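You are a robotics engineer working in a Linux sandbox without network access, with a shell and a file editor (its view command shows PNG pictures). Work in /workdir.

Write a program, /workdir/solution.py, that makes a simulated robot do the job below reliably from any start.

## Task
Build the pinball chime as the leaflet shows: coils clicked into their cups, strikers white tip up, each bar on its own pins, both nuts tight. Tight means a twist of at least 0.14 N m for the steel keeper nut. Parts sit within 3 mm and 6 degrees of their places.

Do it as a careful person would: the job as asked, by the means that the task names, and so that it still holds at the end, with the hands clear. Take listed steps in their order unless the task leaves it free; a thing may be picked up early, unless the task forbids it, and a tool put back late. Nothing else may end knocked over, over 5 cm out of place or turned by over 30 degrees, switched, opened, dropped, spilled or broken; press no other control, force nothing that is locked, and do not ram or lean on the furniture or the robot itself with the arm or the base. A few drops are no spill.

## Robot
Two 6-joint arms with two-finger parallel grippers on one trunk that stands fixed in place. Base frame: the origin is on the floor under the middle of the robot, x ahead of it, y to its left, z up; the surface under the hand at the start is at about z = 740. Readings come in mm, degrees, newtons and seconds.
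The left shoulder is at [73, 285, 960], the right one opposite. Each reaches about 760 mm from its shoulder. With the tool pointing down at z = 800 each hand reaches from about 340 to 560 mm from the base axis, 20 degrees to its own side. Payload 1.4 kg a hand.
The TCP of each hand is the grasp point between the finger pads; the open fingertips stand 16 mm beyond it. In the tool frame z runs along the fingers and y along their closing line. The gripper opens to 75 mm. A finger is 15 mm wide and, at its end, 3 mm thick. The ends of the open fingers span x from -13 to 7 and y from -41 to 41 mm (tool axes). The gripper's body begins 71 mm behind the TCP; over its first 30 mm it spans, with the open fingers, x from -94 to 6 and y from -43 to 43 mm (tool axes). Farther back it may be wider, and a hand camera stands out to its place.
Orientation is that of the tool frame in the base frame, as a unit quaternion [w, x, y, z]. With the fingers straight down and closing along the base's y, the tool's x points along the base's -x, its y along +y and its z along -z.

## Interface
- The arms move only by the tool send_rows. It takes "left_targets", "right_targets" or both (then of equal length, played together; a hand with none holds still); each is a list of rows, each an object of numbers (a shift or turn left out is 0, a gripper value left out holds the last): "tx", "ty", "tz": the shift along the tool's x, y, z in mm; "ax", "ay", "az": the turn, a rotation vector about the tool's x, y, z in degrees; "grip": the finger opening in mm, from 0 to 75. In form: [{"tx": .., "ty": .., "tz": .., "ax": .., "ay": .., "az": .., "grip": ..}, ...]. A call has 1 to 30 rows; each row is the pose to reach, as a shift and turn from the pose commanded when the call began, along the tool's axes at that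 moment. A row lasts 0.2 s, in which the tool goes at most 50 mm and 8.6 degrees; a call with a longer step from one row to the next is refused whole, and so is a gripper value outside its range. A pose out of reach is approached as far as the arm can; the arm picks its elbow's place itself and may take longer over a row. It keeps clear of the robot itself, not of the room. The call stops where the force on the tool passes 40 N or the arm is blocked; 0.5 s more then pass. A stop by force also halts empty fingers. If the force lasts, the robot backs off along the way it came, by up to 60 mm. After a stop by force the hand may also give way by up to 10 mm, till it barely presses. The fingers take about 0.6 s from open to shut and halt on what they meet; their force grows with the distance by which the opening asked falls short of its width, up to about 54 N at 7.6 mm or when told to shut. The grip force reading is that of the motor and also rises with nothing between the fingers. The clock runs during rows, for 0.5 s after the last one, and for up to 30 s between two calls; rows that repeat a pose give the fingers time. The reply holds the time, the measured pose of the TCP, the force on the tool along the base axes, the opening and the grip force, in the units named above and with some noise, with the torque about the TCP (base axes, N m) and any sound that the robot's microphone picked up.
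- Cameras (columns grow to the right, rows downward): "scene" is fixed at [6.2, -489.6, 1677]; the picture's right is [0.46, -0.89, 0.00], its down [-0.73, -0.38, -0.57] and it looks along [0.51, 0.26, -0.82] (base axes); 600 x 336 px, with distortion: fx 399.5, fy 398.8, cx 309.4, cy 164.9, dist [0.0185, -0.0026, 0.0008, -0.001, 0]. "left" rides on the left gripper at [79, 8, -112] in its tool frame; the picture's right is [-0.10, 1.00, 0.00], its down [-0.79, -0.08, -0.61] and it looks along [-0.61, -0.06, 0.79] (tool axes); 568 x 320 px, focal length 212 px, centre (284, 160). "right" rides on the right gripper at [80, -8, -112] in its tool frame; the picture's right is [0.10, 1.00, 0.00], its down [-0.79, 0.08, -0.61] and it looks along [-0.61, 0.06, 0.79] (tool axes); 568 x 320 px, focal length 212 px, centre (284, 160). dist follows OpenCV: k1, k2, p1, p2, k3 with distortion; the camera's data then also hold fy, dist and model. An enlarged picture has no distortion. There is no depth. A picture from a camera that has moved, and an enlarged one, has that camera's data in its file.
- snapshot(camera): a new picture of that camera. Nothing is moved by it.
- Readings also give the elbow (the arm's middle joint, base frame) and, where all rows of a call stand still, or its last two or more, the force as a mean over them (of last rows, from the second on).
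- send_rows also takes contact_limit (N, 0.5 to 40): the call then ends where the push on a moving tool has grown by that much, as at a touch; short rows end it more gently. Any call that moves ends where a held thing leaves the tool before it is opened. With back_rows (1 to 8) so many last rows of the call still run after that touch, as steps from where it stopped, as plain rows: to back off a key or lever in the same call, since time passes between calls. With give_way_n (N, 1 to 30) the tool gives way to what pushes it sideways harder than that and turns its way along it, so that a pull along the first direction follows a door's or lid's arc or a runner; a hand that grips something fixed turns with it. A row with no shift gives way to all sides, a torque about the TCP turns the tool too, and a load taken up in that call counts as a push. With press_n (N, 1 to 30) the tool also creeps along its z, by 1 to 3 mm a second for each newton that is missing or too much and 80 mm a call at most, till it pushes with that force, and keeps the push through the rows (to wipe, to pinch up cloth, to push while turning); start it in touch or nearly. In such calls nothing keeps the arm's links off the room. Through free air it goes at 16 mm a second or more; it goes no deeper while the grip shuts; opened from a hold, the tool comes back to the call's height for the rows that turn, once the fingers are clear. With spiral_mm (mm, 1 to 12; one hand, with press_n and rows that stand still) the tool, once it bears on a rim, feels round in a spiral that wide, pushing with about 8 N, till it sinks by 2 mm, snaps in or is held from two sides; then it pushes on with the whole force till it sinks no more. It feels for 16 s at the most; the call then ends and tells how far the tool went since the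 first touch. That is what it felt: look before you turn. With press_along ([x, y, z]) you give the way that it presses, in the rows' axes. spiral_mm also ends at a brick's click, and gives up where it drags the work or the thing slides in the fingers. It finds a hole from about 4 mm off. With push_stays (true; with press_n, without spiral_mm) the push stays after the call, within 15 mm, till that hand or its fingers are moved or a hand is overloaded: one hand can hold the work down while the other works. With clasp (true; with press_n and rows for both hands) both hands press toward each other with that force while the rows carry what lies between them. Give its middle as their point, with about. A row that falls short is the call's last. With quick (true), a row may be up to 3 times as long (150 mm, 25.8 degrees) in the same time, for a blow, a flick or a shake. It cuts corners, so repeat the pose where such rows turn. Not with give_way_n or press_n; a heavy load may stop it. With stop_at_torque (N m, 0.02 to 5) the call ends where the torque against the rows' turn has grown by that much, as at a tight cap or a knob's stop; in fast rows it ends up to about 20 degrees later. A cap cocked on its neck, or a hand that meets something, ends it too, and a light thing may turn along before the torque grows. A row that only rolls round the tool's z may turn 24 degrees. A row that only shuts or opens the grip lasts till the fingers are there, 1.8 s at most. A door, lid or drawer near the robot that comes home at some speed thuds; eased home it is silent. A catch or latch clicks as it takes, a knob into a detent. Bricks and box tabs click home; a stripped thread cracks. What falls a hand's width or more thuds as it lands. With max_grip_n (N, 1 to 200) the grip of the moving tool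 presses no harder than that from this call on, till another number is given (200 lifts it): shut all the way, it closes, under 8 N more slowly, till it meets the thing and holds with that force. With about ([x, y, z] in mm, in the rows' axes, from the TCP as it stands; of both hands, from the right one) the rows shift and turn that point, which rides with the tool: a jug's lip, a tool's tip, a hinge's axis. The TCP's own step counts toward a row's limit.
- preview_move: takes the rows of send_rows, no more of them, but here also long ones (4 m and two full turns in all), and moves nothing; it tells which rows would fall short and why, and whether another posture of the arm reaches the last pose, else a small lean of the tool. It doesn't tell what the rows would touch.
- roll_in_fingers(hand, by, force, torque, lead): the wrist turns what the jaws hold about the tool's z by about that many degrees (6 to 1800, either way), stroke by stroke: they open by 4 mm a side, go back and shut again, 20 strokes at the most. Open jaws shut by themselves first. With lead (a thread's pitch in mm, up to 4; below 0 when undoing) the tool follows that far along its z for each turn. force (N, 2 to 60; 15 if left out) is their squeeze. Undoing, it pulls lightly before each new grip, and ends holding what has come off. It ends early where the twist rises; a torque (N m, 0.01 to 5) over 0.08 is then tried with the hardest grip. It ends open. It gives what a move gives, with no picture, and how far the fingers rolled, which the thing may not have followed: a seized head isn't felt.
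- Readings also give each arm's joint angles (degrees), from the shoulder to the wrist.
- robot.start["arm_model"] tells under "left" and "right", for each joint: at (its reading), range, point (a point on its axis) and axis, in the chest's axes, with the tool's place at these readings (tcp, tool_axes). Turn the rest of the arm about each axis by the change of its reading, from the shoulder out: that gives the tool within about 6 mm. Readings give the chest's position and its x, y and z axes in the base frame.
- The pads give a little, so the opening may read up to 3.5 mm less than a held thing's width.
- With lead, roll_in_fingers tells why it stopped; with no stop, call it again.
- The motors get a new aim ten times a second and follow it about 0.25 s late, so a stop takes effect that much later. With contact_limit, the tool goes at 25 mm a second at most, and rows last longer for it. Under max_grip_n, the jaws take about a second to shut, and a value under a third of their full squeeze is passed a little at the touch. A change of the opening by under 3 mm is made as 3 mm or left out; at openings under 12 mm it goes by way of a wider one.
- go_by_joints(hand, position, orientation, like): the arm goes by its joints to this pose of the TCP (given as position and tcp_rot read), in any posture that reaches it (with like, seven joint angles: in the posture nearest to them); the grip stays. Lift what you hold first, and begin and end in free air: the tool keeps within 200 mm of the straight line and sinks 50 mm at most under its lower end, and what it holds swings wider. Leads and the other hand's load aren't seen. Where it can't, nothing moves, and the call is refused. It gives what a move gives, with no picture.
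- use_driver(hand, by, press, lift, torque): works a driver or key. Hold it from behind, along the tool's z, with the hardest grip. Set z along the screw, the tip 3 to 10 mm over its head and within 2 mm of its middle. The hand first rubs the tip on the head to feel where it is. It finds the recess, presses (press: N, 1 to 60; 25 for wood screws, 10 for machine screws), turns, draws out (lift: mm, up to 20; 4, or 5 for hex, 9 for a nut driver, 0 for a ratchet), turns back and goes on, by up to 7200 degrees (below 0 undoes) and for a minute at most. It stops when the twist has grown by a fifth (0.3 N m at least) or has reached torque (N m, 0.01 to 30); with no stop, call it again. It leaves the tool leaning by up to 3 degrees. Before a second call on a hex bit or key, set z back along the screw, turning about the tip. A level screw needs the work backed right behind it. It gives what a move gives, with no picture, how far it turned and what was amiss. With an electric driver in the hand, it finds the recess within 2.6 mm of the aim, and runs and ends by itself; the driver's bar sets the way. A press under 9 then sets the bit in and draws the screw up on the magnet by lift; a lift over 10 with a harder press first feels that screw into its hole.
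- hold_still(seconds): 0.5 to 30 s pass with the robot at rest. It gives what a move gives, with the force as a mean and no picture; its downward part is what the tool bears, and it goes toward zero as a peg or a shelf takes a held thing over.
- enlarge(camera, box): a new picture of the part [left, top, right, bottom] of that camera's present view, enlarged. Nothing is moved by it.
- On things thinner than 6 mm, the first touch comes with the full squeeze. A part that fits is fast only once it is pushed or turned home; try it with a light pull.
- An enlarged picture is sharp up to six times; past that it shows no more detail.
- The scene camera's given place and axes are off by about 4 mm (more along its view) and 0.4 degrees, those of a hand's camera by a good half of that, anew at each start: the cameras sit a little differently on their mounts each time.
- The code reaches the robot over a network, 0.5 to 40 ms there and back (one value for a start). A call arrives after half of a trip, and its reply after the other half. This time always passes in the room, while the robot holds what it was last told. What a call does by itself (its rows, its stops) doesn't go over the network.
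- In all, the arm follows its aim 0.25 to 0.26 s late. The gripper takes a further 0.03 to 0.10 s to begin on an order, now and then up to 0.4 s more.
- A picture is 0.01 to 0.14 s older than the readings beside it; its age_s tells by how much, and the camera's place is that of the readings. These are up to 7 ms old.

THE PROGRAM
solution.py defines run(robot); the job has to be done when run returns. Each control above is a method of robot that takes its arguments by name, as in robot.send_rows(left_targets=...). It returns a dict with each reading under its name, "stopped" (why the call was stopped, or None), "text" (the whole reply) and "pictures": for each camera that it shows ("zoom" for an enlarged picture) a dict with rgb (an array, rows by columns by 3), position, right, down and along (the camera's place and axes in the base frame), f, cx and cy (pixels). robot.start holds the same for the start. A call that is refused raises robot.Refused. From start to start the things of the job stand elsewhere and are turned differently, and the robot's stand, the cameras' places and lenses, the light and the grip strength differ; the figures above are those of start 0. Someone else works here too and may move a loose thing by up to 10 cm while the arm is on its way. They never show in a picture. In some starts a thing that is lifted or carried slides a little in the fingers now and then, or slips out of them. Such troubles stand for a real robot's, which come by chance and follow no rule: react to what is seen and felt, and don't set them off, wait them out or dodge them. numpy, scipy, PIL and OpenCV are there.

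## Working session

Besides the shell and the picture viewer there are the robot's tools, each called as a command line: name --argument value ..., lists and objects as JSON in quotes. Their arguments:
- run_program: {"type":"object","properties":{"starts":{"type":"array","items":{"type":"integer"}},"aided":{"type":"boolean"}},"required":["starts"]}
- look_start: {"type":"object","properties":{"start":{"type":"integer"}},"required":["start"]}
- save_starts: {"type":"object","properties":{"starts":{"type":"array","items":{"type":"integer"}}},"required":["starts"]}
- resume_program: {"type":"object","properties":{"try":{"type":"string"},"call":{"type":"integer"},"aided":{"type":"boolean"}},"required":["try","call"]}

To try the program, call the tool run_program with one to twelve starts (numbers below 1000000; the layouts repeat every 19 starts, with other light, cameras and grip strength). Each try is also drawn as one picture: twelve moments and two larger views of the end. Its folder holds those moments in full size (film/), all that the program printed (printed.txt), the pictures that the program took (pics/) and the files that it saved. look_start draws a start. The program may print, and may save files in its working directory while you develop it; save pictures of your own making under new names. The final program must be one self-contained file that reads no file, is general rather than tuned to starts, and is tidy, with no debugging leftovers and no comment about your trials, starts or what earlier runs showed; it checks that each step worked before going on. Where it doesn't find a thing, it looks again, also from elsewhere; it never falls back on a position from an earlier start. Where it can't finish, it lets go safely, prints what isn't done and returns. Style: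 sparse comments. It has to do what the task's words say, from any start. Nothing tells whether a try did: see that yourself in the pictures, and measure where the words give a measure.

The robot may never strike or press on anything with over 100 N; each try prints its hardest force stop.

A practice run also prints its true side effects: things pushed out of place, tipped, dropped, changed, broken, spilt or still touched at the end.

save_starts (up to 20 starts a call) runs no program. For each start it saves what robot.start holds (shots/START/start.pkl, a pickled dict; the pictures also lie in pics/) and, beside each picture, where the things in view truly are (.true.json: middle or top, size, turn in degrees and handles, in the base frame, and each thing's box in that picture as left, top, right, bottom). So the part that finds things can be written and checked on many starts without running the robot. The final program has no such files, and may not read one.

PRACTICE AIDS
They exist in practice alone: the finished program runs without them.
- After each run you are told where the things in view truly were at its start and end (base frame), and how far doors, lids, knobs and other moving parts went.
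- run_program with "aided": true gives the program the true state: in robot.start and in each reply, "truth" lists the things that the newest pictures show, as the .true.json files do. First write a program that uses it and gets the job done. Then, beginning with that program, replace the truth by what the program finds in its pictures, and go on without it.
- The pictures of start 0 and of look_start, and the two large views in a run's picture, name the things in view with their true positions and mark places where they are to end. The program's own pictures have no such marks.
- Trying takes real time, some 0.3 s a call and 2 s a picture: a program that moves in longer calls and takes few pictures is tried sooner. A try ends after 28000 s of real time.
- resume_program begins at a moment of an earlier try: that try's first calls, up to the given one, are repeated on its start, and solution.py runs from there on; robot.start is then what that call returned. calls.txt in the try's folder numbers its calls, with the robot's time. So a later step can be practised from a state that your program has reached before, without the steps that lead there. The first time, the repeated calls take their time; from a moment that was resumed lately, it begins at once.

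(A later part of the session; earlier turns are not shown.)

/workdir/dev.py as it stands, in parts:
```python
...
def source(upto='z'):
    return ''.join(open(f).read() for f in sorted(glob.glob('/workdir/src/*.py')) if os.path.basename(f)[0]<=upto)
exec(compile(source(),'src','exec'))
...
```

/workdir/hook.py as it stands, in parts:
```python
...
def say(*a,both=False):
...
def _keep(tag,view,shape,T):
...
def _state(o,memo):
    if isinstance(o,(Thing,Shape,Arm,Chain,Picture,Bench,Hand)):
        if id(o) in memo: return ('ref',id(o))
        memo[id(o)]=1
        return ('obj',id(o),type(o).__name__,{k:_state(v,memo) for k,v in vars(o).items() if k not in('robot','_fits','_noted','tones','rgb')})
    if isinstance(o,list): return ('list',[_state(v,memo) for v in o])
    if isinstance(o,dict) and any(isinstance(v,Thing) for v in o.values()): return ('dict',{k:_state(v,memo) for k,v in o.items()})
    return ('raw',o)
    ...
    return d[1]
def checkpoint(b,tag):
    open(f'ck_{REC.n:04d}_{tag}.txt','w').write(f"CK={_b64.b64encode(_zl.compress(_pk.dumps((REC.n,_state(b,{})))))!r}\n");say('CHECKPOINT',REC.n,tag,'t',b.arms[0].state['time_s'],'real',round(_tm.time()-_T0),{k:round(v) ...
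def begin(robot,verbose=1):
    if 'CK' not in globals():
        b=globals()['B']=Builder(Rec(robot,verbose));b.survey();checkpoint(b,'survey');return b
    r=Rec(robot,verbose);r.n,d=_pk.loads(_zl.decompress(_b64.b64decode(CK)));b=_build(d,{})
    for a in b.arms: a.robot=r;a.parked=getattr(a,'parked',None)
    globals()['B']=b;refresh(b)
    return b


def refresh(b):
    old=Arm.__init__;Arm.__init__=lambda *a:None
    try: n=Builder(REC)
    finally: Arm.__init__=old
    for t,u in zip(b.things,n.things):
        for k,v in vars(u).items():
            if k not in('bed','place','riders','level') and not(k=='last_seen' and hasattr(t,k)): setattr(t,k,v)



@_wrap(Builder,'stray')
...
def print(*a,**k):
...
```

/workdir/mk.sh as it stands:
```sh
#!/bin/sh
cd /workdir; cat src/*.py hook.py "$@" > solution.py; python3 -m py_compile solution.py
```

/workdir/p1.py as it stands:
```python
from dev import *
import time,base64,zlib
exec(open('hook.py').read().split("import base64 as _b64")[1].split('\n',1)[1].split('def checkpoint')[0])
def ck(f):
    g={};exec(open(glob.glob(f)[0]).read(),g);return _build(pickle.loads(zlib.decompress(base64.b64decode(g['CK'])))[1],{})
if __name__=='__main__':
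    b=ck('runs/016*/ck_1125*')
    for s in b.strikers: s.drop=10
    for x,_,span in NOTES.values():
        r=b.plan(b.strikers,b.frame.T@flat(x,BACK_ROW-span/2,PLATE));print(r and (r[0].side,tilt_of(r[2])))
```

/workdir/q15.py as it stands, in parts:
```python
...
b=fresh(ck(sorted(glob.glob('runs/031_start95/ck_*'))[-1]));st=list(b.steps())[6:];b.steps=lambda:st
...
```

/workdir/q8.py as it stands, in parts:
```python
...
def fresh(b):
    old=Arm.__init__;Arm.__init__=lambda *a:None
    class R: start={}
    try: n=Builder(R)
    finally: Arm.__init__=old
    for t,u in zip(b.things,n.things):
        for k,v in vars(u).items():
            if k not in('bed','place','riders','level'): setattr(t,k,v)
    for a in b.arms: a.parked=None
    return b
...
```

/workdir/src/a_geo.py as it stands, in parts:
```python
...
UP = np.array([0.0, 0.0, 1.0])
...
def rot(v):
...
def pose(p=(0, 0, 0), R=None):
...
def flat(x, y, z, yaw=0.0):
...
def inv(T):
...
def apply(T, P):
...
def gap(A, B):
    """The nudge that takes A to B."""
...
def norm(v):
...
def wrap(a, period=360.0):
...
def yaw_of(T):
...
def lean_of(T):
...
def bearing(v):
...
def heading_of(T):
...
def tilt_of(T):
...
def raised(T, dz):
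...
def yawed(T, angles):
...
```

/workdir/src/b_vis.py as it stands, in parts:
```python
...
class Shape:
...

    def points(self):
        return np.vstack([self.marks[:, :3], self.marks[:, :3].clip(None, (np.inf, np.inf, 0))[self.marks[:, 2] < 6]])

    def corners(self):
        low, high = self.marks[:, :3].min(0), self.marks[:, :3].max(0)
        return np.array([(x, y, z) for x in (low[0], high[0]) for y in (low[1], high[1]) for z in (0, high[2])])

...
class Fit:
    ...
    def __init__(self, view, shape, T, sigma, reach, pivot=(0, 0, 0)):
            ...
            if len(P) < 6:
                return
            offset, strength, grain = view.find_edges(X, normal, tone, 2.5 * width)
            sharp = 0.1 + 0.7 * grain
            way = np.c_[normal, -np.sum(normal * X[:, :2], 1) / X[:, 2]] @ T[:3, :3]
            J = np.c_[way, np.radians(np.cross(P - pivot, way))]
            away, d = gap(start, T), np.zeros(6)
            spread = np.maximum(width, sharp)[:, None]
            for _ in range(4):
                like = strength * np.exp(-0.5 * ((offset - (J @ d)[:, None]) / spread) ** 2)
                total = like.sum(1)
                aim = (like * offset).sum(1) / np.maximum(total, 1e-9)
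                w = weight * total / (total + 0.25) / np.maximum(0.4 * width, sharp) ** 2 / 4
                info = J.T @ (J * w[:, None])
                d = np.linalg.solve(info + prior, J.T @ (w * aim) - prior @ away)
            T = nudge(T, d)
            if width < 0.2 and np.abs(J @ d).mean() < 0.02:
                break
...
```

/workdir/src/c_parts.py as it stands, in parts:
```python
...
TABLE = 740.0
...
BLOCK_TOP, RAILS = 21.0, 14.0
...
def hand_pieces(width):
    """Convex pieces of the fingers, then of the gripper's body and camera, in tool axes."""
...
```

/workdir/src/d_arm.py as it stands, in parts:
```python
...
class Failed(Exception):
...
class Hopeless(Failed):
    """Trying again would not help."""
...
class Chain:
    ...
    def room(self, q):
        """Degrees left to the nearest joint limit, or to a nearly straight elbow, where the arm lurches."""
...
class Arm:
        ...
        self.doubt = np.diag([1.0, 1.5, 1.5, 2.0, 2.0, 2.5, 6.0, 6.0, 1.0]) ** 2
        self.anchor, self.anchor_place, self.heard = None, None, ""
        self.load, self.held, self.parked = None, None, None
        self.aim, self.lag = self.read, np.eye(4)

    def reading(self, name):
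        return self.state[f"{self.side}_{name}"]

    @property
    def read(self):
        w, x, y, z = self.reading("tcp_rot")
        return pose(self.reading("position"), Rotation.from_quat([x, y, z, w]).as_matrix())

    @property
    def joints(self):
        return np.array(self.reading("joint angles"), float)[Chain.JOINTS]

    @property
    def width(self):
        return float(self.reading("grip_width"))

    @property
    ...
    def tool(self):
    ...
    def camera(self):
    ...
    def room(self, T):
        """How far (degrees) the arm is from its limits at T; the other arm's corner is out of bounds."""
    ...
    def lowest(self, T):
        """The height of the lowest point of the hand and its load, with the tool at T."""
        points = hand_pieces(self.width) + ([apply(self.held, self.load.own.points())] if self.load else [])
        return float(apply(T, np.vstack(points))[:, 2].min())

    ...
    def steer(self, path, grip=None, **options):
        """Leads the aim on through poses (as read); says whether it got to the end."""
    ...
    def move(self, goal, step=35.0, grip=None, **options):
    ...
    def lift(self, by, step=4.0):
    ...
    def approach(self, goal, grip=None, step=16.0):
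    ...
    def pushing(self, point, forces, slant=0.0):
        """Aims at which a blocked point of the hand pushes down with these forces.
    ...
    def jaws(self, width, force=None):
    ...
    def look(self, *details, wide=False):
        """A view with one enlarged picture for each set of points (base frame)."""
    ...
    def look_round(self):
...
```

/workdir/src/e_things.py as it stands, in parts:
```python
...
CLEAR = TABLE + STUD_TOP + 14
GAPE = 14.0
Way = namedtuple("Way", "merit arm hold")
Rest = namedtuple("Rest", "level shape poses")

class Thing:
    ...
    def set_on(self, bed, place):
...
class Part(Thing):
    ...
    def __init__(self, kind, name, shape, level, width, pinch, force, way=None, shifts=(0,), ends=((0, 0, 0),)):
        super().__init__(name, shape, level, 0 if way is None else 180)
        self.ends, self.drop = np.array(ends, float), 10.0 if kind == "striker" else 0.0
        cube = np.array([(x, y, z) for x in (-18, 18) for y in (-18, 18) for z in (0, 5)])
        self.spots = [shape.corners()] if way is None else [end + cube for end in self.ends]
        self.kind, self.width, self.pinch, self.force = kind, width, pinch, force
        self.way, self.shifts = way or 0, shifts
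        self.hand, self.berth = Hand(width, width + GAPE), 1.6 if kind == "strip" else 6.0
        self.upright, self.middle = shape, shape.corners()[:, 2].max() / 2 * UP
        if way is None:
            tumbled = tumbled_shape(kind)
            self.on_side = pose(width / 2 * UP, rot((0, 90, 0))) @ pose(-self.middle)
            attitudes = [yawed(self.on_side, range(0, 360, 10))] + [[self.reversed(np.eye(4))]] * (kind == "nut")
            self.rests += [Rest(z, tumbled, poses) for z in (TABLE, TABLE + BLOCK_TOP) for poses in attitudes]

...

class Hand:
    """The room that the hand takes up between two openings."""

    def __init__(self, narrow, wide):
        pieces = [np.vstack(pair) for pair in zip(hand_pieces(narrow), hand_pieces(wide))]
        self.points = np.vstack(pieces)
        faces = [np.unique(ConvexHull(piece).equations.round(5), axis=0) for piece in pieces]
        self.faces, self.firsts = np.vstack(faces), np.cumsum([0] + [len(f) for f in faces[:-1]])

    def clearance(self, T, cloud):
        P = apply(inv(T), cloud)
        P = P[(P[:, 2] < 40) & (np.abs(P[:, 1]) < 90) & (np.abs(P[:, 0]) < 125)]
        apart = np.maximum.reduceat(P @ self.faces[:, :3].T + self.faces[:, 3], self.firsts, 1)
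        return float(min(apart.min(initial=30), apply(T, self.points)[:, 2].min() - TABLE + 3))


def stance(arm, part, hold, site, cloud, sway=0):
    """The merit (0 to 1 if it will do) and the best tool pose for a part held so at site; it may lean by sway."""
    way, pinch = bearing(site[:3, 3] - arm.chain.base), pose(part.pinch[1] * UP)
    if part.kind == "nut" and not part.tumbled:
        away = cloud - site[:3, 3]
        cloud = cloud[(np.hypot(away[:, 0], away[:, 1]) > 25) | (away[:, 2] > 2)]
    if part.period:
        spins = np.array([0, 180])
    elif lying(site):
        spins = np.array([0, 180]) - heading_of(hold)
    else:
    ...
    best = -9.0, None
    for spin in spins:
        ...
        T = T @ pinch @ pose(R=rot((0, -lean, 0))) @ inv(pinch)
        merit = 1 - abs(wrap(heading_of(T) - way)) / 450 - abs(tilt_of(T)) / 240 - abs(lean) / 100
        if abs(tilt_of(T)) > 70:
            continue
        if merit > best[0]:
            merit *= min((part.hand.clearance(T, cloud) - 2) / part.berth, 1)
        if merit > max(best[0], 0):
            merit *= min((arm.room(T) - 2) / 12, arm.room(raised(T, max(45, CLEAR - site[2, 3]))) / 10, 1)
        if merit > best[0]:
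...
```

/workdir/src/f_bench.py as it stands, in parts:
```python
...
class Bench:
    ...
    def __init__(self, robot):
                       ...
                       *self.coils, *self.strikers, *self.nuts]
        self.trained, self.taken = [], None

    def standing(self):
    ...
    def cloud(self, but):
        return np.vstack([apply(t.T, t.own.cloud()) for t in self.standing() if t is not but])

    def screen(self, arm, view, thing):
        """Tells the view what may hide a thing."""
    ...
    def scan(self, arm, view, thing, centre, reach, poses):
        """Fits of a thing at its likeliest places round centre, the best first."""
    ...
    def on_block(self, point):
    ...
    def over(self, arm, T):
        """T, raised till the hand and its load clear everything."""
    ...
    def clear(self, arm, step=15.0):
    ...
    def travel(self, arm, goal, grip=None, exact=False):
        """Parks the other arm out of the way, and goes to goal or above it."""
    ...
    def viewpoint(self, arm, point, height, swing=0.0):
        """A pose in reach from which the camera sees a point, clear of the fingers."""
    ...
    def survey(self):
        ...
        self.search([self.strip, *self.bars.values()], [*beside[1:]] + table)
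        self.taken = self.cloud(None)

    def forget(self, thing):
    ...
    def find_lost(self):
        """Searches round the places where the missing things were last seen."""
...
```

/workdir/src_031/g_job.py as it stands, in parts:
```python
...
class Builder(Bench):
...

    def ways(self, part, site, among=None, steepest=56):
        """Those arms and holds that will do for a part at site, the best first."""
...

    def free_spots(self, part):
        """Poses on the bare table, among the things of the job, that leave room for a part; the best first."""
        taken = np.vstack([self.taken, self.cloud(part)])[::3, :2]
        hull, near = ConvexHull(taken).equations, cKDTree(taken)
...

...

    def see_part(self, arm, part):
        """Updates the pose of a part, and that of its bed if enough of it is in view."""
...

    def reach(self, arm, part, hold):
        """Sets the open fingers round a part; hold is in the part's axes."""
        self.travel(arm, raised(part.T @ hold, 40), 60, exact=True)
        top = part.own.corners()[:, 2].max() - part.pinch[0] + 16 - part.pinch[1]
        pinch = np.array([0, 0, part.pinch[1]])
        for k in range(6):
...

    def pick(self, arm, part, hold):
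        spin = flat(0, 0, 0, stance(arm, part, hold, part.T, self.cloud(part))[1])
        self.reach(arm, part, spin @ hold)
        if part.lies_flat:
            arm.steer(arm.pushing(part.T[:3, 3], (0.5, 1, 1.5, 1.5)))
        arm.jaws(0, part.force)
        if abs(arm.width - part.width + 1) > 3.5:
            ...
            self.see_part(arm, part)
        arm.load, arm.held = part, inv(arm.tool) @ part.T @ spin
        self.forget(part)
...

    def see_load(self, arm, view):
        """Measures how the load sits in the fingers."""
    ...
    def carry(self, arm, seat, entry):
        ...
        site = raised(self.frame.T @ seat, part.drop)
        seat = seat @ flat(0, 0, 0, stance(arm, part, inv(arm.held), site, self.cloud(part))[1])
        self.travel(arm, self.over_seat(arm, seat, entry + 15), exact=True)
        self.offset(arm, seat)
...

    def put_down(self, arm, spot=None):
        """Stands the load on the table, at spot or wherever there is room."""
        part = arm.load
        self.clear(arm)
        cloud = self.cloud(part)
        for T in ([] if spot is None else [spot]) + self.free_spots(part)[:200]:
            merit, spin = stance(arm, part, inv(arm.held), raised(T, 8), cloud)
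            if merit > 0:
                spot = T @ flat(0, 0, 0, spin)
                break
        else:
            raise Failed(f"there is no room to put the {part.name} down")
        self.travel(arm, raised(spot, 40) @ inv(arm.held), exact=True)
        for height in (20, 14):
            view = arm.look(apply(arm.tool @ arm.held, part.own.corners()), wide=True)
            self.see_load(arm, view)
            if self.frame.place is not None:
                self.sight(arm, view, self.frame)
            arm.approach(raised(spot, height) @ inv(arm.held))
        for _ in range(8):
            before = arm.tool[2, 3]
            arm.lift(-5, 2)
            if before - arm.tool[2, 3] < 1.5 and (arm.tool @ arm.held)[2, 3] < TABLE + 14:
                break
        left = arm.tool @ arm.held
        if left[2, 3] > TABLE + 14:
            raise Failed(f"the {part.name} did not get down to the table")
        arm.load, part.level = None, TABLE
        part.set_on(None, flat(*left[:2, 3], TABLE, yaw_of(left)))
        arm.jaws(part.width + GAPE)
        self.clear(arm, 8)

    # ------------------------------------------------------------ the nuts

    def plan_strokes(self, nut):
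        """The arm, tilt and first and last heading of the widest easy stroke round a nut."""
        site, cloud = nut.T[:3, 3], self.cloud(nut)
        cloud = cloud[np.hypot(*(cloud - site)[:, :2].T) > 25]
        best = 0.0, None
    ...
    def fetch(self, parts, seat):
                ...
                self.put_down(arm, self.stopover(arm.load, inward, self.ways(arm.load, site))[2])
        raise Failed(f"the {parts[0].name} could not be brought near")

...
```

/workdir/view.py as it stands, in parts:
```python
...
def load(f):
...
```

```bash
cd /workdir && cat > ed.py <<'E'
def sub(f,a,b,n=1):
    s=open(f).read();assert s.count(a)>=1,(f,a);assert n==0 or s.count(a)==n,(f,a,s.count(a));open(f,'w').write(s.replace(a,b))
def cut(f,a,b,new):
    s=open(f).read();i=s.index(a);j=s.index(b,i) if b else len(s);open(f,'w').write(s[:i]+new+s[j:])
A,B,C,D,E,F,G=('/workdir/src/'+x for x in('a_geo.py','b_vis.py','c_parts.py','d_arm.py','e_things.py','f_bench.py','g_job.py'))
E
python3 - <<'X'
from ed import *
cut(B,"    def points(self):","        return np.array([(x, y, z) for x in (low[0]",'''    def corners(self):
        low, high = self.marks[:, :3].min(0), self.marks[:, :3].max(0)
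''')
sub(D,"self.load.own.points()","self.load.own.corners()")
cut(E,"    @property\n    def low(self):","class Hand:",'''    def floor(self, T):
        return float(apply(T, self.own.corners())[:, 2].min())

    def grounded(self, T):
        """Whether, at T, it leaves the fingertips no room under its foot."""
        return self.tumbled or self.floor(T) < TABLE + 7


''')
sub(E,"        self.points = np.vstack(pieces)\n","        self.bulk = np.vstack(pieces[1:3] + pieces[4:])\n")
sub(E,"apply(T, self.points)[:, 2].min() - TABLE + 3","apply(T, self.bulk)[:, 2].min() - TABLE + 1")
cut(E,"    if part.kind == \"nut\" and not part.tumbled:","    if part.period:\n        spins",'''    floor, grounded = part.floor(site), part.grounded(site)
    if part.kind == "nut" or part.tumbled:
        apart = np.hypot(*(cloud - apply(site, part.middle))[:, :2].T)
        cloud = cloud[(apart > 25 + 25 * part.tumbled) | (cloud[:, 2] > floor + 4)]
''')
sub(E,'''        merit = 1 - abs(wrap(heading_of(T) - way)) / 450 - abs(tilt_of(T)) / 240 - abs(lean) / 100
        if abs(tilt_of(T)) > 70:
            continue
''','''        if abs(tilt_of(T)) > 70:
            continue
        if grounded:
            T = raised(T, max(0, floor + 1.5 - apply(T, TIPS)[:, 2].min()))
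        merit = 1 - abs(wrap(heading_of(T) - way)) / 450 - abs(tilt_of(T)) / 240 - abs(lean) / 100
''')
sub(E,"GAPE = 14.0\n","GAPE = 14.0\nTIPS = hand_pieces(0)[0]\n")
sub(E,'''        self.upright, self.middle''','''        self.holds = [(1 - abs(shift) / 300, self.hold(tilt, shift))
                      for tilt in range(0, 57, 4) for shift in shifts]
        self.upright, self.middle''')
sub(E,"        self.way, self.shifts = way or 0, shifts\n","        self.way = way or 0\n")
cut(G,"    def ways(self, part, site","    def see_part(self",'''    def ways(self, part, site, among=None, sway=0):
        """Those arms and holds that will do for a part at site, the best first."""
        if among is None:
            holds = [(1.0, part.hold(tilt)) for tilt in range(-180, 180, 5)] if part.tumbled else part.holds
            among = [Way(merit, arm, hold) for merit, hold in holds for arm in self.arms]
        cloud = self.cloud(part)
        ways = [way._replace(merit=way.merit * stance(way.arm, part, way.hold, site, cloud, sway)[0]) for way in among]
        return sorted((way for way in ways if way.merit > 0), key=lambda way: -way.merit)

    def free_spots(self, part):
        """Poses on the bare table, among the things of the job, that leave room for a part; the best first."""
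        taken = np.vstack([self.taken, self.cloud(part)])[::3, :2]
        hull, near = ConvexHull(taken).equations, cKDTree(taken)
        outline, spots, chosen = part.own.cloud()[::5], [], []
        for x in range(240, 720, 10):
            for y in range(-560, 560, 20):
                way = np.mean([bearing((x, y) - arm.chain.base[:2]) for arm in self.arms])
                for turn in (0, -20, 20, -40, 40, -60, 60) if part.period else (0,):
                    T = flat(x, y, TABLE, way + turn - part.way)
                    points = apply(T, outline)[:, :2]
                    if (points @ hull[:, :2].T + hull[:, 2]).max() < 15 and (room := near.query(points)[0].min()) > 16:
                        spots.append((min(room, 45) - abs(turn) / 10 - np.hypot(x - 380, y) / 12, T))
        for _, T in sorted(spots, key=lambda spot: -spot[0]):
            if len(chosen) < 30 and all(norm(gap(T, other)) > 35 for other in chosen):
                chosen.append(T)
        return chosen

    def stopover(self, part, inward, onward, spots):
        """The merit, way in and spot of the best change from one of the inward ways to one of the onward ways."""
        best = 0.0, None, None
        for spot in spots if inward else []:
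            first = self.ways(part, spot, inward, part.sway)
            if first and first[0].merit > best[0]:
                merit = min(first[0].merit, 1 if onward is None else max([0] + [w.merit for w in self.ways(part, spot, onward)]))
                if merit > best[0]:
                    best = merit, first[0], spot
            if best[0] > 0.6 * min(inward[0].merit, onward[0].merit if onward else 1):
                break
        return best

    def righting(self, part, inward):
        """A stopover that stands a tumbled part up, or else lays it so that the next one can."""
        spots = self.free_spots(part)[:10]
        best = self.stopover(part, inward, None, spots)
        if best[0] < 0.15:
            onward = [way._replace(merit=1.0) for spot in spots[:2] for way in self.ways(part, spot, None, part.sway)
                      if abs(tilt_of(way.hold)) > 35]
            laid = [spot @ T for spot in spots[:5] for T in yawed(part.on_side, range(0, 360, 30))]
            merit, way, spot = self.stopover(part, inward, onward, laid)
            if merit / 3 > best[0]:
                best = merit / 3, way, spot
        return best

    def plan(self, parts, site):
        """The part and way that do best on the trip to site, and the spot for a change of grasp if it takes one."""
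        upright, plans = [part for part in parts if not part.tumbled], []
        if upright:
            onward = self.onward(upright[0], site)
            plans = [(way.merit, part, way, None) for part in upright for way in self.ways(part, part.T, onward)[:1]]
        for part in upright:
            if onward and all(plan[0] < 0.22 * onward[0].merit for plan in plans):
                merit, way, spot = self.stopover(part, self.ways(part, part.T)[:10], onward[:10], self.free_spots(part))
                plans += [(0.3 * merit, part, way, spot)] if way else []
        for part in parts:
            if part.tumbled and not plans:
                merit, way, spot = self.righting(part, self.ways(part, part.T))
                plans += [(merit, part, way, spot)] if way else []
        if not plans:
            raise Hopeless(f"no hand can take the {parts[0].name} to its place")
        return max(plans, key=lambda plan: plan[0])[1:]

    def onward(self, part, site):
        """The ways of fitting a part; from a steep hand the holes of a flat one can't be seen."""
        return [way for way in self.ways(part, site) if not part.period or tilt_of(way.hold) < 38]

''')
sub(E,'''    def floor(self, T):''','''    @property
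    def sway(self):
        """The lean from which it is left to fall into place when it is put down."""
        return 22 if self.tumbled and self.kind != "striker" else 0

    def floor(self, T):''')
cut(G,"        top = part.own.corners()[:, 2].max()","        pinch = np.array",'''        top = apply(part.T, part.own.corners())[:, 2].max() - apply(part.T @ hold, TIPS)[:, 2].min()
''')
cut(G,"    def pick(self, arm, part, hold):","        arm.jaws(0, part.force)",'''    def pick(self, arm, part, hold):
        hold = inv(part.T) @ stance(arm, part, hold, part.T, self.cloud(part))[1]
        self.reach(arm, part, hold)
        if part.grounded(part.T) and apply(part.T @ hold, TIPS)[:, 2].min() < part.floor(part.T) + 2.5:
            arm.steer(arm.pushing(apply(arm.tool, 16 * UP), (0.5, 1, 1.5, 1.5)))
''')
sub(G,"inv(arm.tool) @ part.T @ spin","inv(arm.tool) @ part.T @ flat(0, 0, 0, heading_of(hold) - part.way)")
sub(G,'''        seat = seat @ flat(0, 0, 0, stance(arm, part, inv(arm.held), site, self.cloud(part))[1])
''','''        turned = stance(arm, part, inv(arm.held), site, self.cloud(part))[1] @ arm.held
        seat = seat @ flat(0, 0, 0, yaw_of(inv(site) @ turned))
''')
cut(G,"    def put_down(self","    # ------------------------------------------------------------ the nuts",'''    def put_down(self, arm, spot=None):
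        """Leaves the load on the table, at spot or wherever there is room."""
        part = arm.load
        self.clear(arm)
        spots = self.free_spots(part)
        spots += [T @ side for T in spots[:5] for side in yawed(part.on_side, range(0, 360, 45))] if part.tumbled else []
        for spot in ([] if spot is None else [spot]) + spots:
            merit, goal = stance(arm, part, inv(arm.held), spot, self.cloud(part), part.sway)
            if merit > 0:
                break
        else:
            raise Failed(f"there is no room to put the {part.name} down")
        release = goal @ arm.held
        self.travel(arm, raised(goal, 40), exact=True)
        for height in (16, 8):
            view = arm.look(apply(arm.tool @ arm.held, part.own.corners()), wide=True)
            self.see_load(arm, view)
            if not part.tumbled or part.kind == "striker":
                goal = release @ inv(arm.held)
            arm.approach(raised(goal, TABLE + height - arm.lowest(goal)))
        for _ in range(8):
            before = arm.tool[2, 3]
            arm.lift(-4, 2)
            if before - arm.tool[2, 3] < 1.2 and arm.lowest(arm.tool) < TABLE + 7:
                break
        else:
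            raise Failed(f"the {part.name} did not get down to the table")
        arm.lift(3)
        left = arm.tool @ arm.held
        arm.load, part.level = None, TABLE
        part.set_on(None, flat(*left[:2, 3], TABLE, yaw_of(left)))
        arm.jaws(part.width + GAPE + 16 * part.tumbled)
        self.clear(arm, 8)
        if part.tumbled:
            self.forget(part)

''')
cut(G,"        for _ in range(4):\n            site = raised(self.frame.T @ seat","        raise Failed(f\"the {parts[0].name} could not",'''        for _ in range(6):
            self.find_lost()
            site = raised(self.frame.T @ seat, parts[0].drop)
            arm = next((arm for arm in self.arms if arm.load), None)
            if arm is None:
                part, way, spot = self.plan(parts, site)
                self.pick(way.arm, part, way.hold)
                if spot is None:
                    return way.arm
                self.put_down(way.arm, spot)
                continue
            part, inward = arm.load, [Way(1.0, arm, inv(arm.held))]
            if part.tumbled:
                self.put_down(arm, self.righting(part, inward)[2])
            elif stance(arm, part, inv(arm.held), site, self.cloud(part))[0] > -0.1:
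                return arm
            else:
                self.put_down(arm, self.stopover(part, inward, self.onward(part, site)[:10], self.free_spots(part))[2])
''')
sub(F,'''        return np.vstack([apply(t.T, t.own.cloud()) for t in self.standing() if t is not but])
''','''        """Points on all things but one; the rests of the flat parts count as obstacles to the round ones."""
        clouds = [apply(t.T, t.own.cloud()) for t in self.standing() if t is not but]
        return np.vstack(clouds + ([self.rests] if but and not but.period else []))
''')
sub(F,"self.trained, self.taken = [], None","self.trained, self.rests = [], None")
sub(F,"        self.taken = self.cloud(None)\n","        self.rests = np.vstack([apply(t.T, t.own.cloud()) for t in (self.strip, *self.bars.values())])\n")
sub(G,"np.vstack([self.taken, self.cloud(part)])","np.vstack([self.rests, self.cloud(part)])")
sub(G,'''        cloud = cloud[np.hypot(*(cloud - site)[:, :2].T) > 25]''','''        cloud = cloud[np.hypot(*(cloud - site)[:, :2].T) > 25]''')
sub('hook.py',"    for a in b.arms: a.robot=r;","    migrate(b)\n    for a in b.arms: a.robot=r;")
sub('hook.py',"def checkpoint(b,tag):",'''def migrate(b):
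    if hasattr(b,'taken'):
        P=b.taken;b.rests=P[np.abs(P[:,2]-758.5)<2];del b.taken
        for t in(b.frame,b.block): b.rests=b.rests[(np.abs(apply(inv(t.T),b.rests)[:,:2])>(120,105)).any(1)]
def checkpoint(b,tag):''')
sub('hook.py',"if k not in('robot','_fits','_noted','tones','rgb')})","if k not in('robot','_fits','_noted','tones','rgb') and not(isinstance(o,Thing) and k in('rests','holds','hand'))})")
sub('hook.py',"    for t,u in zip(b.things,n.things):\n        for k,v in vars(u).items():\n            if k not in('bed','place','riders','level') and not(k=='last_seen' and hasattr(t,k)): setattr(t,k,v)\n","    for t,u in zip(b.things,n.things):\n        tum=getattr(t,'upright',t.own) is not t.own\n        for k,v in vars(u).items():\n            if k not in('bed','place','riders','level') and not(k=='last_seen' and hasattr(t,k)): setattr(t,k,v)\n        if tum: t.own=t.rests[-1].shape\n")
sub('q8.py',"    for a in b.arms: a.parked=None","    migrate(b)\n    for a in b.arms: a.parked=None")
X
python3 q15.py; time python3 q8.py 028_start80 028_start89 031_start105
```

```text
l40:0.2>[ 590. -120.]-100>r28:0.6 l48:0.2>[ 380. -280.]-179>r4:0.7 l48:0.5>[ 380. -280.]-179>r-0:0.8 r12:0.7 r28:0.7/r48,120 r4:0.9/r6,180
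028_start80 r44:0.6>[430. -60.]-6>l20:0.6 r36:0.7>[430. -60.]-6>l20:0.6 r32:0.4 l48:0.5 r36:0.5 r32:0.6 l16:0.8 l-0:0.9 l12:0.8 l8:0.6 l40:0.7/l6,180 r36:0.7/l42,120
028_start89 r52:0.5(6s)>[410. 260.]26>l12:0.6 r52:0.5>[410. 260.]26>l4:0.7 r28:0.5 l44:0.5 r32:0.6 r24:0.6 l-0:0.9 l4:0.8 l12:0.8 l8:0.6 l32:0.7/l6,180 r24:0.8/l42,120
031_start105 r16:0.6 r20:0.6 r20:0.6 r16:0.7 r12:0.7 r4:0.8 l-0:0.9 l-0:0.8 l12:0.8 l4:0.7 r28:0.7/l0,180 r12:0.8/r12,180
real	0m46.854s
user	0m46.469s
sys	0m0.071s
```

```bash
cd /workdir && cat > e15.py <<'E'
def run(robot):
    b=begin(robot)
    rng=np.random.default_rng(int(abs(b.frame.T[0,3])*1000))
    try:
        order=[b.coils[1],b.strikers[1],b.nuts[0],b.coils[0],b.strikers[2],b.nuts[1]]
        for p in order:
            try:
                w=[w for w in b.ways(p,p.T)][0];arm=w.arm
                b.pick(arm,p,w.hold);b.clear(arm)
                T=arm.tool.copy();T[:3,3]+=np.r_[rng.normal(0,25,2),0]+((-90,60,0) if rng.random()<.4 else (0,0,0))
                T=T@pose(R=rot((rng.normal(0,6),rng.normal(0,10),0)))
                arm.move(b.over(arm,T));arm.load=None;p.last_seen=arm.tool[:3,3];arm.jaws(p.width+20)
            except Failed as e: say('fail',e);arm.load=None;b.forget(p)
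        arm=b.arms[1]
        for k,(dx,dy) in enumerate(((0,0),(-90,60),(-40,-80),(40,110))):
            c=b.block.T[:3,3]+(dx,dy,0)
            b.travel(arm,b.viewpoint(arm,c,170),0);v=arm.look_round();_keep('round',v,b.block.own,arm.camera)
            checkpoint(b,'round');_pk.dump((c,REC.truth),open(f'truth_{REC.n:04d}.pkl','wb'))
    except Exception: say(_tb.format_exc());print(_tb.format_exc()[-120:])
E
./mk.sh e15.py
```

```text
(no output)
```

run_program --starts '[115,119,124,130,131]' --aided true

```text
start 115: the program ran to its end; ended at 224 s after 233 calls; force stops 0; side effects: none; picture: runs/032_start115/film.png
truly, at the start (base frame, mm): chime frame middle [466.0, 74.0, 784.0], turned -78.0 degrees; chime striker middle [549.0, -115.0, 773.0], turned -76.0 degrees; long chime bar middle [436.0, 284.0, 756.0], turned -97.0 degrees; chime striker middle [564.0, -175.0, 773.0], turned -76.0 degrees; medium chime bar middle [453.0, 415.0, 756.0], turned -97.0 degrees; chime striker middle [579.0, -235.0, 773.0], turned -76.0 degrees; short chime bar middle [444.0, 349.0, 756.0], turned -97.0 degrees; red keeper strip middle [297.0, 202.0, 756.0], turned -78.0 degrees; chime coil middle [614.0, -96.0, 781.0], turned -76.0 degrees; chime coil middle [630.0, -158.0, 781.0], turned -76.0 degrees; chime coil middle [645.0, -221.0, 781.0], turned -76.0 degrees; steel keeper nut middle [492.0, -157.0, 768.0], turned -76.0 degrees; steel keeper nut middle [509.0, -225.0, 768.0], turned -76.0 degrees; keeper rest middle [297.0, 202.0, 747.0], turned 12.0 degrees; chime parts block middle [564.0, -175.0, 750.0], turned -76.0 degrees; chime bar rest middle [444.0, 349.0, 747.0], turned -97.0 degrees
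truly, at the end (base frame, mm): chime frame middle [466.0, 74.0, 784.0], turned -78.0 degrees; chime striker middle [549.0, -115.0, 773.0], turned -76.0 degrees; long chime bar middle [436.0, 284.0, 756.0], turned -97.0 degrees; chime striker middle [523.0, -60.0, 746.0], turned -102.0 degrees; medium chime bar middle [453.0, 415.0, 756.0], turned -97.0 degrees; chime striker middle [592.0, -229.0, 789.0], turned -77.0 degrees; short chime bar middle [444.0, 349.0, 756.0], turned -97.0 degrees; red keeper strip middle [297.0, 202.0, 756.0], turned -78.0 degrees; chime coil middle [614.0, -95.0, 781.0], turned -76.0 degrees; chime coil middle [569.0, -134.0, 781.0], turned -75.0 degrees; chime coil middle [645.0, -221.0, 781.0], turned -76.0 degrees; steel keeper nut middle [459.0, -142.0, 771.0], turned -142.0 degrees; steel keeper nut middle [435.0, -207.0, 747.0], turned -77.0 degrees; chime parts block middle [564.0, -175.0, 750.0], turned -76.0 degrees; keeper rest middle [297.0, 202.0, 747.0], turned 12.0 degrees; chime bar rest middle [444.0, 349.0, 747.0], turned -97.0 degrees

start 119: the program ran to its end; ended at 256 s after 265 calls; force stops 0; side effects: none; picture: runs/032_start119/film.png
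truly, at the start (base frame, mm): chime frame middle [487.0, 80.0, 784.0], turned -95.0 degrees; chime striker middle [524.0, -99.0, 773.0], turned -78.0 degrees; long chime bar middle [497.0, 362.0, 756.0], turned -55.0 degrees; chime striker middle [536.0, -160.0, 773.0], turned -78.0 degrees; medium chime bar middle [420.0, 470.0, 756.0], turned -55.0 degrees; chime striker middle [549.0, -220.0, 773.0], turned -78.0 degrees; short chime bar middle [459.0, 416.0, 756.0], turned -55.0 degrees; red keeper strip middle [333.0, 240.0, 756.0], turned -84.0 degrees; chime coil middle [590.0, -83.0, 781.0], turned -78.0 degrees; chime coil middle [603.0, -146.0, 781.0], turned -78.0 degrees; chime coil middle [616.0, -209.0, 781.0], turned -78.0 degrees; steel keeper nut middle [466.0, -138.0, 768.0], turned -78.0 degrees; steel keeper nut middle [480.0, -207.0, 768.0], turned -78.0 degrees; chime parts block middle [536.0, -160.0, 750.0], turned -78.0 degrees; keeper rest middle [333.0, 240.0, 747.0], turned 6.0 degrees; chime bar rest middle [459.0, 416.0, 747.0], turned -55.0 degrees
truly, at the end (base frame, mm): chime frame middle [487.0, 80.0, 784.0], turned -95.0 degrees; chime striker middle [524.0, -99.0, 773.0], turned -78.0 degrees; long chime bar middle [497.0, 362.0, 756.0], turned -55.0 degrees; chime striker middle [502.0, -137.0, 767.0], turned -72.0 degrees; medium chime bar middle [420.0, 470.0, 756.0], turned -55.0 degrees; chime striker middle [536.0, -231.0, 767.0], turned -75.0 degrees; short chime bar middle [459.0, 416.0, 756.0], turned -55.0 degrees; red keeper strip middle [333.0, 240.0, 756.0], turned -84.0 degrees; chime coil middle [561.0, -99.0, 781.0], turned -74.0 degrees; chime coil middle [612.0, -150.0, 777.0], turned 7.0 degrees;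 chime coil middle [616.0, -209.0, 781.0], turned -78.0 degrees; steel keeper nut middle [390.0, 65.0, 747.0], turned 55.0 degrees; steel keeper nut middle [475.0, -179.0, 768.0], turned -78.0 degrees; chime parts block middle [536.0, -159.0, 750.0], turned -78.0 degrees; keeper rest middle [333.0, 240.0, 747.0], turned 6.0 degrees; chime bar rest middle [459.0, 416.0, 747.0], turned -55.0 degrees

start 124: the program ran to its end; ended at 251 s after 262 calls; force stops 1, the hardest at 40 N; side effects: ch nut1 on the floor; picture: runs/032_start124/film.png
truly, at the start (base frame, mm): chime frame middle [421.0, 25.0, 784.0], turned -75.0 degrees; chime striker middle [468.0, -168.0, 773.0], turned -82.0 degrees; long chime bar middle [432.0, 282.0, 756.0], turned -96.0 degrees; chime striker middle [477.0, -230.0, 773.0], turned -82.0 degrees; medium chime bar middle [445.0, 414.0, 756.0], turned -96.0 degrees; chime striker middle [485.0, -291.0, 773.0], turned -82.0 degrees; short chime bar middle [439.0, 348.0, 756.0], turned -96.0 degrees; red keeper strip middle [262.0, 167.0, 756.0], turned -78.0 degrees; chime coil middle [535.0, -157.0, 781.0], turned -82.0 degrees; chime coil middle [544.0, -220.0, 781.0], turned -82.0 degrees; chime coil middle [553.0, -284.0, 781.0], turned -82.0 degrees; steel keeper nut middle [407.0, -204.0, 768.0], turned -82.0 degrees; steel keeper nut middle [417.0, -273.0, 768.0], turned -82.0 degrees; chime bar rest middle [439.0, 348.0, 747.0], turned -96.0 degrees; keeper rest middle [262.0, 167.0, 747.0], turned 12.0 degrees; chime parts block middle [477.0, -230.0, 750.0], turned -82.0 degrees
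truly, at the end (base frame, mm): chime frame middle [421.0, 25.0, 784.0], turned -75.0 degrees; chime striker middle [469.0, -168.0, 773.0], turned -82.0 degrees; long chime bar middle [432.0, 282.0, 756.0], turned -96.0 degrees; chime striker middle [461.0, -254.0, 767.0], turned -61.0 degrees; medium chime bar middle [445.0, 414.0, 756.0], turned -96.0 degrees; chime striker middle [453.0, -313.0, 767.0], turned -46.0 degrees; short chime bar middle [439.0, 348.0, 756.0], turned -96.0 degrees; red keeper strip middle [262.0, 167.0, 756.0], turned -78.0 degrees; chime coil middle [539.0, -129.0, 781.0], turned -64.0 degrees; chime coil middle [419.0, -158.0, 781.0], turned -82.0 degrees; chime coil middle [553.0, -283.0, 781.0], turned -82.0 degrees; steel keeper nut middle [340.0, -228.0, 747.0], turned -56.0 degrees; steel keeper nut middle [736.0, 83.0, 10.0], turned -108.0 degrees; chime parts block middle [477.0, -229.0, 750.0], turned -82.0 degrees; keeper rest middle [262.0, 167.0, 747.0], turned 12.0 degrees; chime bar rest middle [439.0, 348.0, 747.0], turned -96.0 degrees

start 130: the program ran to its end; ended at 243 s after 247 calls; force stops 0; side effects: none; picture: runs/032_start130/film.png
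truly, at the start (base frame, mm): chime frame middle [466.0, 66.0, 784.0], turned -82.0 degrees; chime striker middle [567.0, -137.0, 773.0], turned -95.0 degrees; long chime bar middle [414.0, 320.0, 756.0], turned -64.0 degrees; chime striker middle [561.0, -198.0, 773.0], turned -95.0 degrees; medium chime bar middle [356.0, 439.0, 756.0], turned -64.0 degrees; chime striker middle [556.0, -260.0, 773.0], turned -95.0 degrees; short chime bar middle [385.0, 379.0, 756.0], turned -64.0 degrees; red keeper strip middle [297.0, 202.0, 756.0], turned -78.0 degrees; chime coil middle [634.0, -141.0, 781.0], turned -95.0 degrees; chime coil middle [629.0, -204.0, 781.0], turned -95.0 degrees; chime coil middle [623.0, -268.0, 781.0], turned -95.0 degrees; steel keeper nut middle [499.0, -158.0, 768.0], turned -95.0 degrees; steel keeper nut middle [493.0, -228.0, 768.0], turned -95.0 degrees; keeper rest middle [297.0, 202.0, 747.0], turned 12.0 degrees; chime bar rest middle [385.0, 379.0, 747.0], turned -64.0 degrees
truly, at the end (base frame, mm): chime frame middle [466.0, 66.0, 784.0], turned -82.0 degrees; chime striker middle [566.0, -137.0, 773.0], turned -95.0 degrees; long chime bar middle [414.0, 320.0, 756.0], turned -64.0 degrees; chime striker middle [497.0, -118.0, 789.0], turned -95.0 degrees; medium chime bar middle [356.0, 439.0, 756.0], turned -64.0 degrees; chime striker middle [410.0, -224.0, 746.0], turned -125.0 degrees; short chime bar middle [385.0, 379.0, 756.0], turned -64.0 degrees; red keeper strip middle [297.0, 202.0, 756.0], turned -78.0 degrees; chime coil middle [542.0, -63.0, 760.0], turned -10.0 degrees; chime coil middle [619.0, -192.0, 781.0], turned -98.0 degrees; chime coil middle [623.0, -268.0, 781.0], turned -95.0 degrees;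 steel keeper nut middle [485.0, -190.0, 768.0], turned -94.0 degrees; steel keeper nut middle [320.0, -209.0, 750.0], turned -94.0 degrees; chime parts block middle [561.0, -199.0, 750.0], turned -95.0 degrees; keeper rest middle [297.0, 202.0, 747.0], turned 12.0 degrees; chime bar rest middle [385.0, 379.0, 747.0], turned -64.0 degrees

start 131: the program ran to its end; ended at 260 s after 263 calls; force stops 0; side effects: none; picture: runs/032_start131/film.png
truly, at the start (base frame, mm): chime frame middle [495.0, 98.0, 784.0], turned -79.0 degrees; chime striker middle [524.0, -99.0, 773.0], turned -78.0 degrees; long chime bar middle [479.0, 363.0, 756.0], turned -77.0 degrees; chime striker middle [536.0, -159.0, 773.0], turned -78.0 degrees; medium chime bar middle [450.0, 491.0, 756.0], turned -77.0 degrees; chime striker middle [549.0, -220.0, 773.0], turned -78.0 degrees; short chime bar middle [464.0, 427.0, 756.0], turned -77.0 degrees; red keeper strip middle [325.0, 254.0, 756.0], turned -82.0 degrees; chime coil middle [590.0, -83.0, 781.0], turned -78.0 degrees; chime coil middle [603.0, -146.0, 781.0], turned -78.0 degrees; chime coil middle [616.0, -208.0, 781.0], turned -78.0 degrees; steel keeper nut middle [466.0, -138.0, 768.0], turned -78.0 degrees; steel keeper nut middle [480.0, -207.0, 768.0], turned -78.0 degrees; keeper rest middle [325.0, 254.0, 747.0], turned 8.0 degrees; chime bar rest middle [464.0, 427.0, 747.0], turned -77.0 degrees; chime parts block middle [536.0, -159.0, 750.0], turned -78.0 degrees
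truly, at the end (base frame, mm): chime frame middle [495.0, 98.0, 784.0], turned -79.0 degrees; chime striker middle [525.0, -98.0, 773.0], turned -79.0 degrees; long chime bar middle [479.0, 363.0, 756.0], turned -77.0 degrees; chime striker middle [433.0, -126.0, 766.0], turned 58.0 degrees; medium chime bar middle [450.0, 491.0, 756.0], turned -77.0 degrees; chime striker middle [568.0, -208.0, 766.0], turned -49.0 degrees; short chime bar middle [464.0, 427.0, 756.0], turned -77.0 degrees; red keeper strip middle [325.0, 254.0, 756.0], turned -82.0 degrees; chime coil middle [501.0, -96.0, 777.0], turned -161.0 degrees; chime coil middle [463.0, -39.0, 759.0], turned -35.0 degrees; chime coil middle [616.0, -208.0, 781.0], turned -78.0 degrees; steel keeper nut middle [485.0, -163.0, 768.0], turned -169.0 degrees; steel keeper nut middle [387.0, -153.0, 747.0], turned -79.0 degrees; chime parts block middle [536.0, -159.0, 750.0], turned -78.0 degrees; keeper rest middle [325.0, 254.0, 747.0], turned 8.0 degrees; chime bar rest middle [464.0, 427.0, 747.0], turned -77.0 degrees
```

```bash
cd /workdir && python3 - <<'X'
from ed import *
sub(E,'''            self.rests += [Rest(z, tumbled, poses)''','''            self.rests += [Rest(TABLE + BLOCK_TOP, shape, [np.eye(4)])] * (kind == "striker")
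            self.rests += [Rest(z, tumbled, poses)''')
X
cat > r1.py <<'E'
from q8 import *
from view import load
def cases(run):
    for f in sorted(glob.glob(f'runs/{run}/truth_*.pkl')):
        n=f[-8:-4];c,truth=pickle.load(open(f,'rb'));b=fresh(ck(f'runs/{run}/ck_{n}_round*'));v,_,cam=load(f'runs/{run}/views/{n}_round.pkl')
        for t in b.things:
            if t.place is not None and isinstance(t,Part): t.own=t.upright
        yield n,b,v,c,truth
def cands(b,v,c,thing):
    arm=b.arms[1];b.screen(arm,v,thing);out=[]
    for k,rest in enumerate(thing.rests):
        thing.own=rest.shape
        for fit in b.scan(arm,v,thing,np.r_[c[:2],rest.level],170,rest.poses):
            fit.rest,fit.place=rest,arm.camera@fit.T;fit.mid=apply(fit.place,thing.middle)
            if b.on_block(fit.mid)==(rest.level>TABLE) and fit.count>12: out.append(fit)
    return out
if __name__=='__main__':
  R=[]
  for run in sys.argv[1:]:
    seen={}
    allt=[pickle.load(open(f,'rb'))[1] for f in sorted(glob.glob(f'runs/{run}/truth_*.pkl'))]
    for tr in allt:
        for t in tr: seen[(t['name'],tuple(np.round(np.array(t['centre'])/6)))]=t
    for n,b,v,c,truth in cases(run):
        truth=list(seen.values());blk=[t for t in truth if 'block' in t['name']][0];off=np.r_[b.block.T[:2,3]-blk['centre'][:2],0]
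        for thing in (b.coils[1],b.strikers[1],b.nuts[0]):
            t0=time.time();fs=cands(b,v,c,thing);dt=time.time()-t0
            known=[apply(t.T,t.middle) for t in b.standing() if t.name==thing.name]
            ts=[t for t in truth if thing.kind in t['name'] and 'rest' not in t['name'] and all(norm(t['centre']+off-k)>12 for k in known) and np.abs(t['centre']+off-c)[:2].max()<160]
            s=f'{run[-3:]} {n} {thing.kind:7} {dt:.0f}s ';used=set()
            for t in ts:
                near=[f for f in fs if norm((f.mid-t['centre']-off)[:2])<14];used|=set(map(id,near))
                ok=lambda f:abs(lean_of(f.place)-t['tilt'])<20 or thing.kind=='coil' and abs(180-lean_of(f.place)-t['tilt'])<20
                g=max([f for f in near if ok(f)],key=lambda f:f.whole+f.score,default=None);w=max([f for f in near if not ok(f)],key=lambda f:f.whole+f.score,default=None)
                s+=f"| t{t['tilt']:.0f} "+(f"{g.score:.2f}/{g.whole:.2f} z{g.mid[2]-t['centre'][2]:+.0f}" if g else '-')+(f" (x{w.score:.2f}/{w.whole:.2f})" if w else '')
                R.append((run,n,thing.kind,t,g and (g.T,g.rest.shape is not thing.upright),apply(inv(b.arms[1].camera),t['centre']+off)))
            w=max([f for f in fs if id(f) not in used],key=lambda f:f.whole+f.score,default=None)
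            print(s,f'|| false {w.score:.2f}/{w.whole:.2f} l{lean_of(w.place):.0f}' if w else '',flush=True)
  pickle.dump(R,open(f'tmp/r1_{sys.argv[1]}.pkl','wb'))
E
(python3 r1.py 032_start115 032_start119 > tmp/a.txt 2>&1 & python3 r1.py 032_start130 032_start131 > tmp/b.txt 2>&1; wait); cat tmp/a.txt tmp/b.txt; grep -B3 "stopped" runs/032_start124/log.txt | cut -c1-260 | head
```

```text
115 0206 coil    7s | t0 0.75/0.70 z-2 (x0.37/0.32)| t0 0.73/0.66 z-1 (x0.26/0.24) || false 0.72/0.00 l0
115 0206 striker 4s | t90 0.71/0.63 z-1| t0 0.74/0.71 z+1 (x0.42/0.40) || false 0.46/0.45 l0
115 0206 nut     5s | t90 -| t0 - || false 0.53/0.26 l90
115 0215 coil    7s | t0 -| t0 0.72/0.51 z-1 (x0.46/0.34) || false 0.54/0.32 l89
115 0215 striker 4s | t90 -| t0 0.80/0.71 z+0 (x0.40/0.37) || false 0.59/0.53 l89
115 0215 nut     5s | t90 0.63/0.57 z+0 (x0.54/0.44)| t0 0.66/0.63 z+1 (x0.51/0.51) || false 0.86/0.35 l90
115 0224 coil    7s | t0 0.75/0.69 z-1 (x0.41/0.38) || false 0.70/0.68 l0
115 0224 striker 4s | t0 - || false 0.50/0.46 l90
115 0224 nut     5s | t90 0.60/0.53 z+1 (x0.52/0.52)| t0 0.65/0.61 z+1 (x0.55/0.54) || false 0.47/0.46 l0
115 0233 coil    7s | t0 0.77/0.74 z-0 (x0.33/0.27)| t0 0.78/0.64 z+0 (x0.26/0.06) || false 0.73/0.03 l0
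115 0233 striker 4s | t90 0.77/0.69 z+1 || false 0.83/0.74 l0
115 0233 nut     6s | t90 - || false 0.59/0.34 l180
119 0238 coil    8s | t0 0.76/0.71 z-2 (x0.33/0.27)| t90 0.89/0.53 z-0 || false 0.73/0.06 l90
119 0238 striker 4s | t90 0.81/0.77 z-1| t90 0.62/0.55 z-0 || false 0.45/0.30 l0
119 0238 nut     5s | t0 0.83/0.81 z+0 (x0.54/0.42) || false 0.76/0.33 l90
119 0247 coil    7s | t0 0.83/0.10 z-0 || false 0.88/0.82 l90
119 0247 striker 4s | t90 0.76/0.61 z-0| t90 0.82/0.77 z-0 || false 0.62/0.42 l90
119 0247 nut     6s | t0 0.70/0.65 z+0 (x0.51/0.44) || false 0.77/0.72 l180
119 0256 coil    8s | t0 0.73/0.65 z-2 (x0.29/0.25)| t90 - || false 0.44/0.39 l90
119 0256 striker 4s | t90 0.85/0.83 z-1| t90 - || false 0.53/0.45 l90
119 0256 nut     6s | t0 0.80/0.76 z-0 (x0.52/0.38) || false 0.61/0.50 l90
119 0265 coil    8s | t0 0.78/0.69 z+0 (x0.26/0.23)| t90 0.80/0.77 z+2 || false 0.72/0.19 l90
119 0265 striker 4s | t90 - || false 0.71/0.64 l90
119 0265 nut     6s | t0 - || false 0.62/0.56 l90
130 0218 coil    7s | t0 0.81/0.77 z-1 (x0.42/0.35)| t0 0.78/0.49 z-1 || false 0.58/0.00 l0
130 0218 striker 4s | t0 0.78/0.77 z+0| t90 - || false 0.68/0.28 l90
130 0218 nut     5s | t0 0.84/0.83 z+1 (x0.56/0.42) || false 0.55/0.46 l90
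130 0228 coil    7s | t0 -| t0 0.72/0.66 z-2 (x0.30/0.23) || false 0.71/0.14 l90
130 0228 striker 4s | t0 -| t90 0.63/0.58 z-0 (x0.53/0.46) || false 0.58/0.38 l0
130 0228 nut     6s | t0 0.68/0.63 z+0 (x0.50/0.46)| t90 - || false 0.52/0.43 l0
130 0237 coil    7s | t0 0.77/0.74 z-2 (x0.40/0.33) || false 0.46/0.37 l90
130 0237 striker 4s | t90 - || false 0.83/0.83 l0
130 0237 nut     6s | t0 0.79/0.69 z+0 (x0.48/0.31) || false 0.92/0.07 l180
130 0247 coil    7s | t0 0.81/0.79 z-1 (x0.43/0.41)| t0 0.77/0.71 z-1 (x0.25/0.17) || false 0.32/0.14 l0
130 0247 striker 4s | t0 0.83/0.55 z-0 || false 0.66/0.57 l90
130 0247 nut     6s | t0 - || false 0.90/0.12 l180
131 0236 coil    7s | t90 0.87/0.84 z+1| t78 0.64/0.62 z-1 (x0.23/0.17) || false 0.76/0.00 l0
131 0236 striker 4s | t90 -| t90 0.80/0.66 z+1 || false 0.49/0.37 l0
131 0236 nut     6s | t180 0.73/0.56 z-2 (x0.63/0.61)| t0 - || false 0.76/0.34 l90
131 0245 coil    7s | t90 0.89/0.82 z+3| t78 0.53/0.52 z-1 (x0.26/0.19) || false 0.61/0.09 l90
131 0245 striker 4s | t90 0.67/0.54 z+1| t90 0.80/0.78 z-0 || false 0.60/0.49 l0
131 0245 nut     6s | t180 0.62/0.61 z+2 (x0.56/0.44)| t0 - || false 0.75/0.54 l90
131 0254 coil    7s | t90 0.85/0.82 z+0 || false 0.37/0.24 l91
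131 0254 striker 4s | t90 0.72/0.66 z+1| t90 - || false 0.45/0.44 l90
131 0254 nut     5s | t180 0.68/0.53 z-1 (x0.65/0.58)| t0 - || false 0.49/0.48 l0
131 0263 coil    7s | t90 0.88/0.70 z+3 (x0.32/0.27)| t78 0.55/0.20 z-0 (x0.33/0.16) || false 0.67/0.03 l90
131 0263 striker 4s | t90 -| t90 - || false 0.60/0.40 l91
131 0263 nut     6s | t180 - || false 0.46/0.38 l0
  #134 r sees nut 0.91 n=82 d=[ 0.02  0.01  0.14 -0.01  0.01  0.  ] at [ 402.1  -204.15  759.09   -0.06   -0.04  -82.27]
  #138 r sees parts block 0.87 n=541 d=[-0.25 -1.55 -4.88 -0.53 -0.12 -0.08] at [ 471.03 -229.48  735.28   -0.27    0.03  -82.37]
  #138 r sees nut 0.89 n=82 d=[0.01 0.02 0.16 0.01 0.02 0.  ] at [ 402.02 -203.49  756.59   -0.25    0.04  -82.37]
   #139 t=143.9 send_rows r 9r [ 1.1  3.  15.5 -0.   1.5 -0.5]  p=[401.3, -205.0, 802.3] F=[-0.9, -0.4, 1.4] M=[-0.02, 0.07, 0.05] w=35.0 gf=0.0 q=[15.9, 31.0, 0.0, 106.5, 34.9, 90.7, -0.1] stopped in row 4 (right hand): the force on the tool passed its limit 
```

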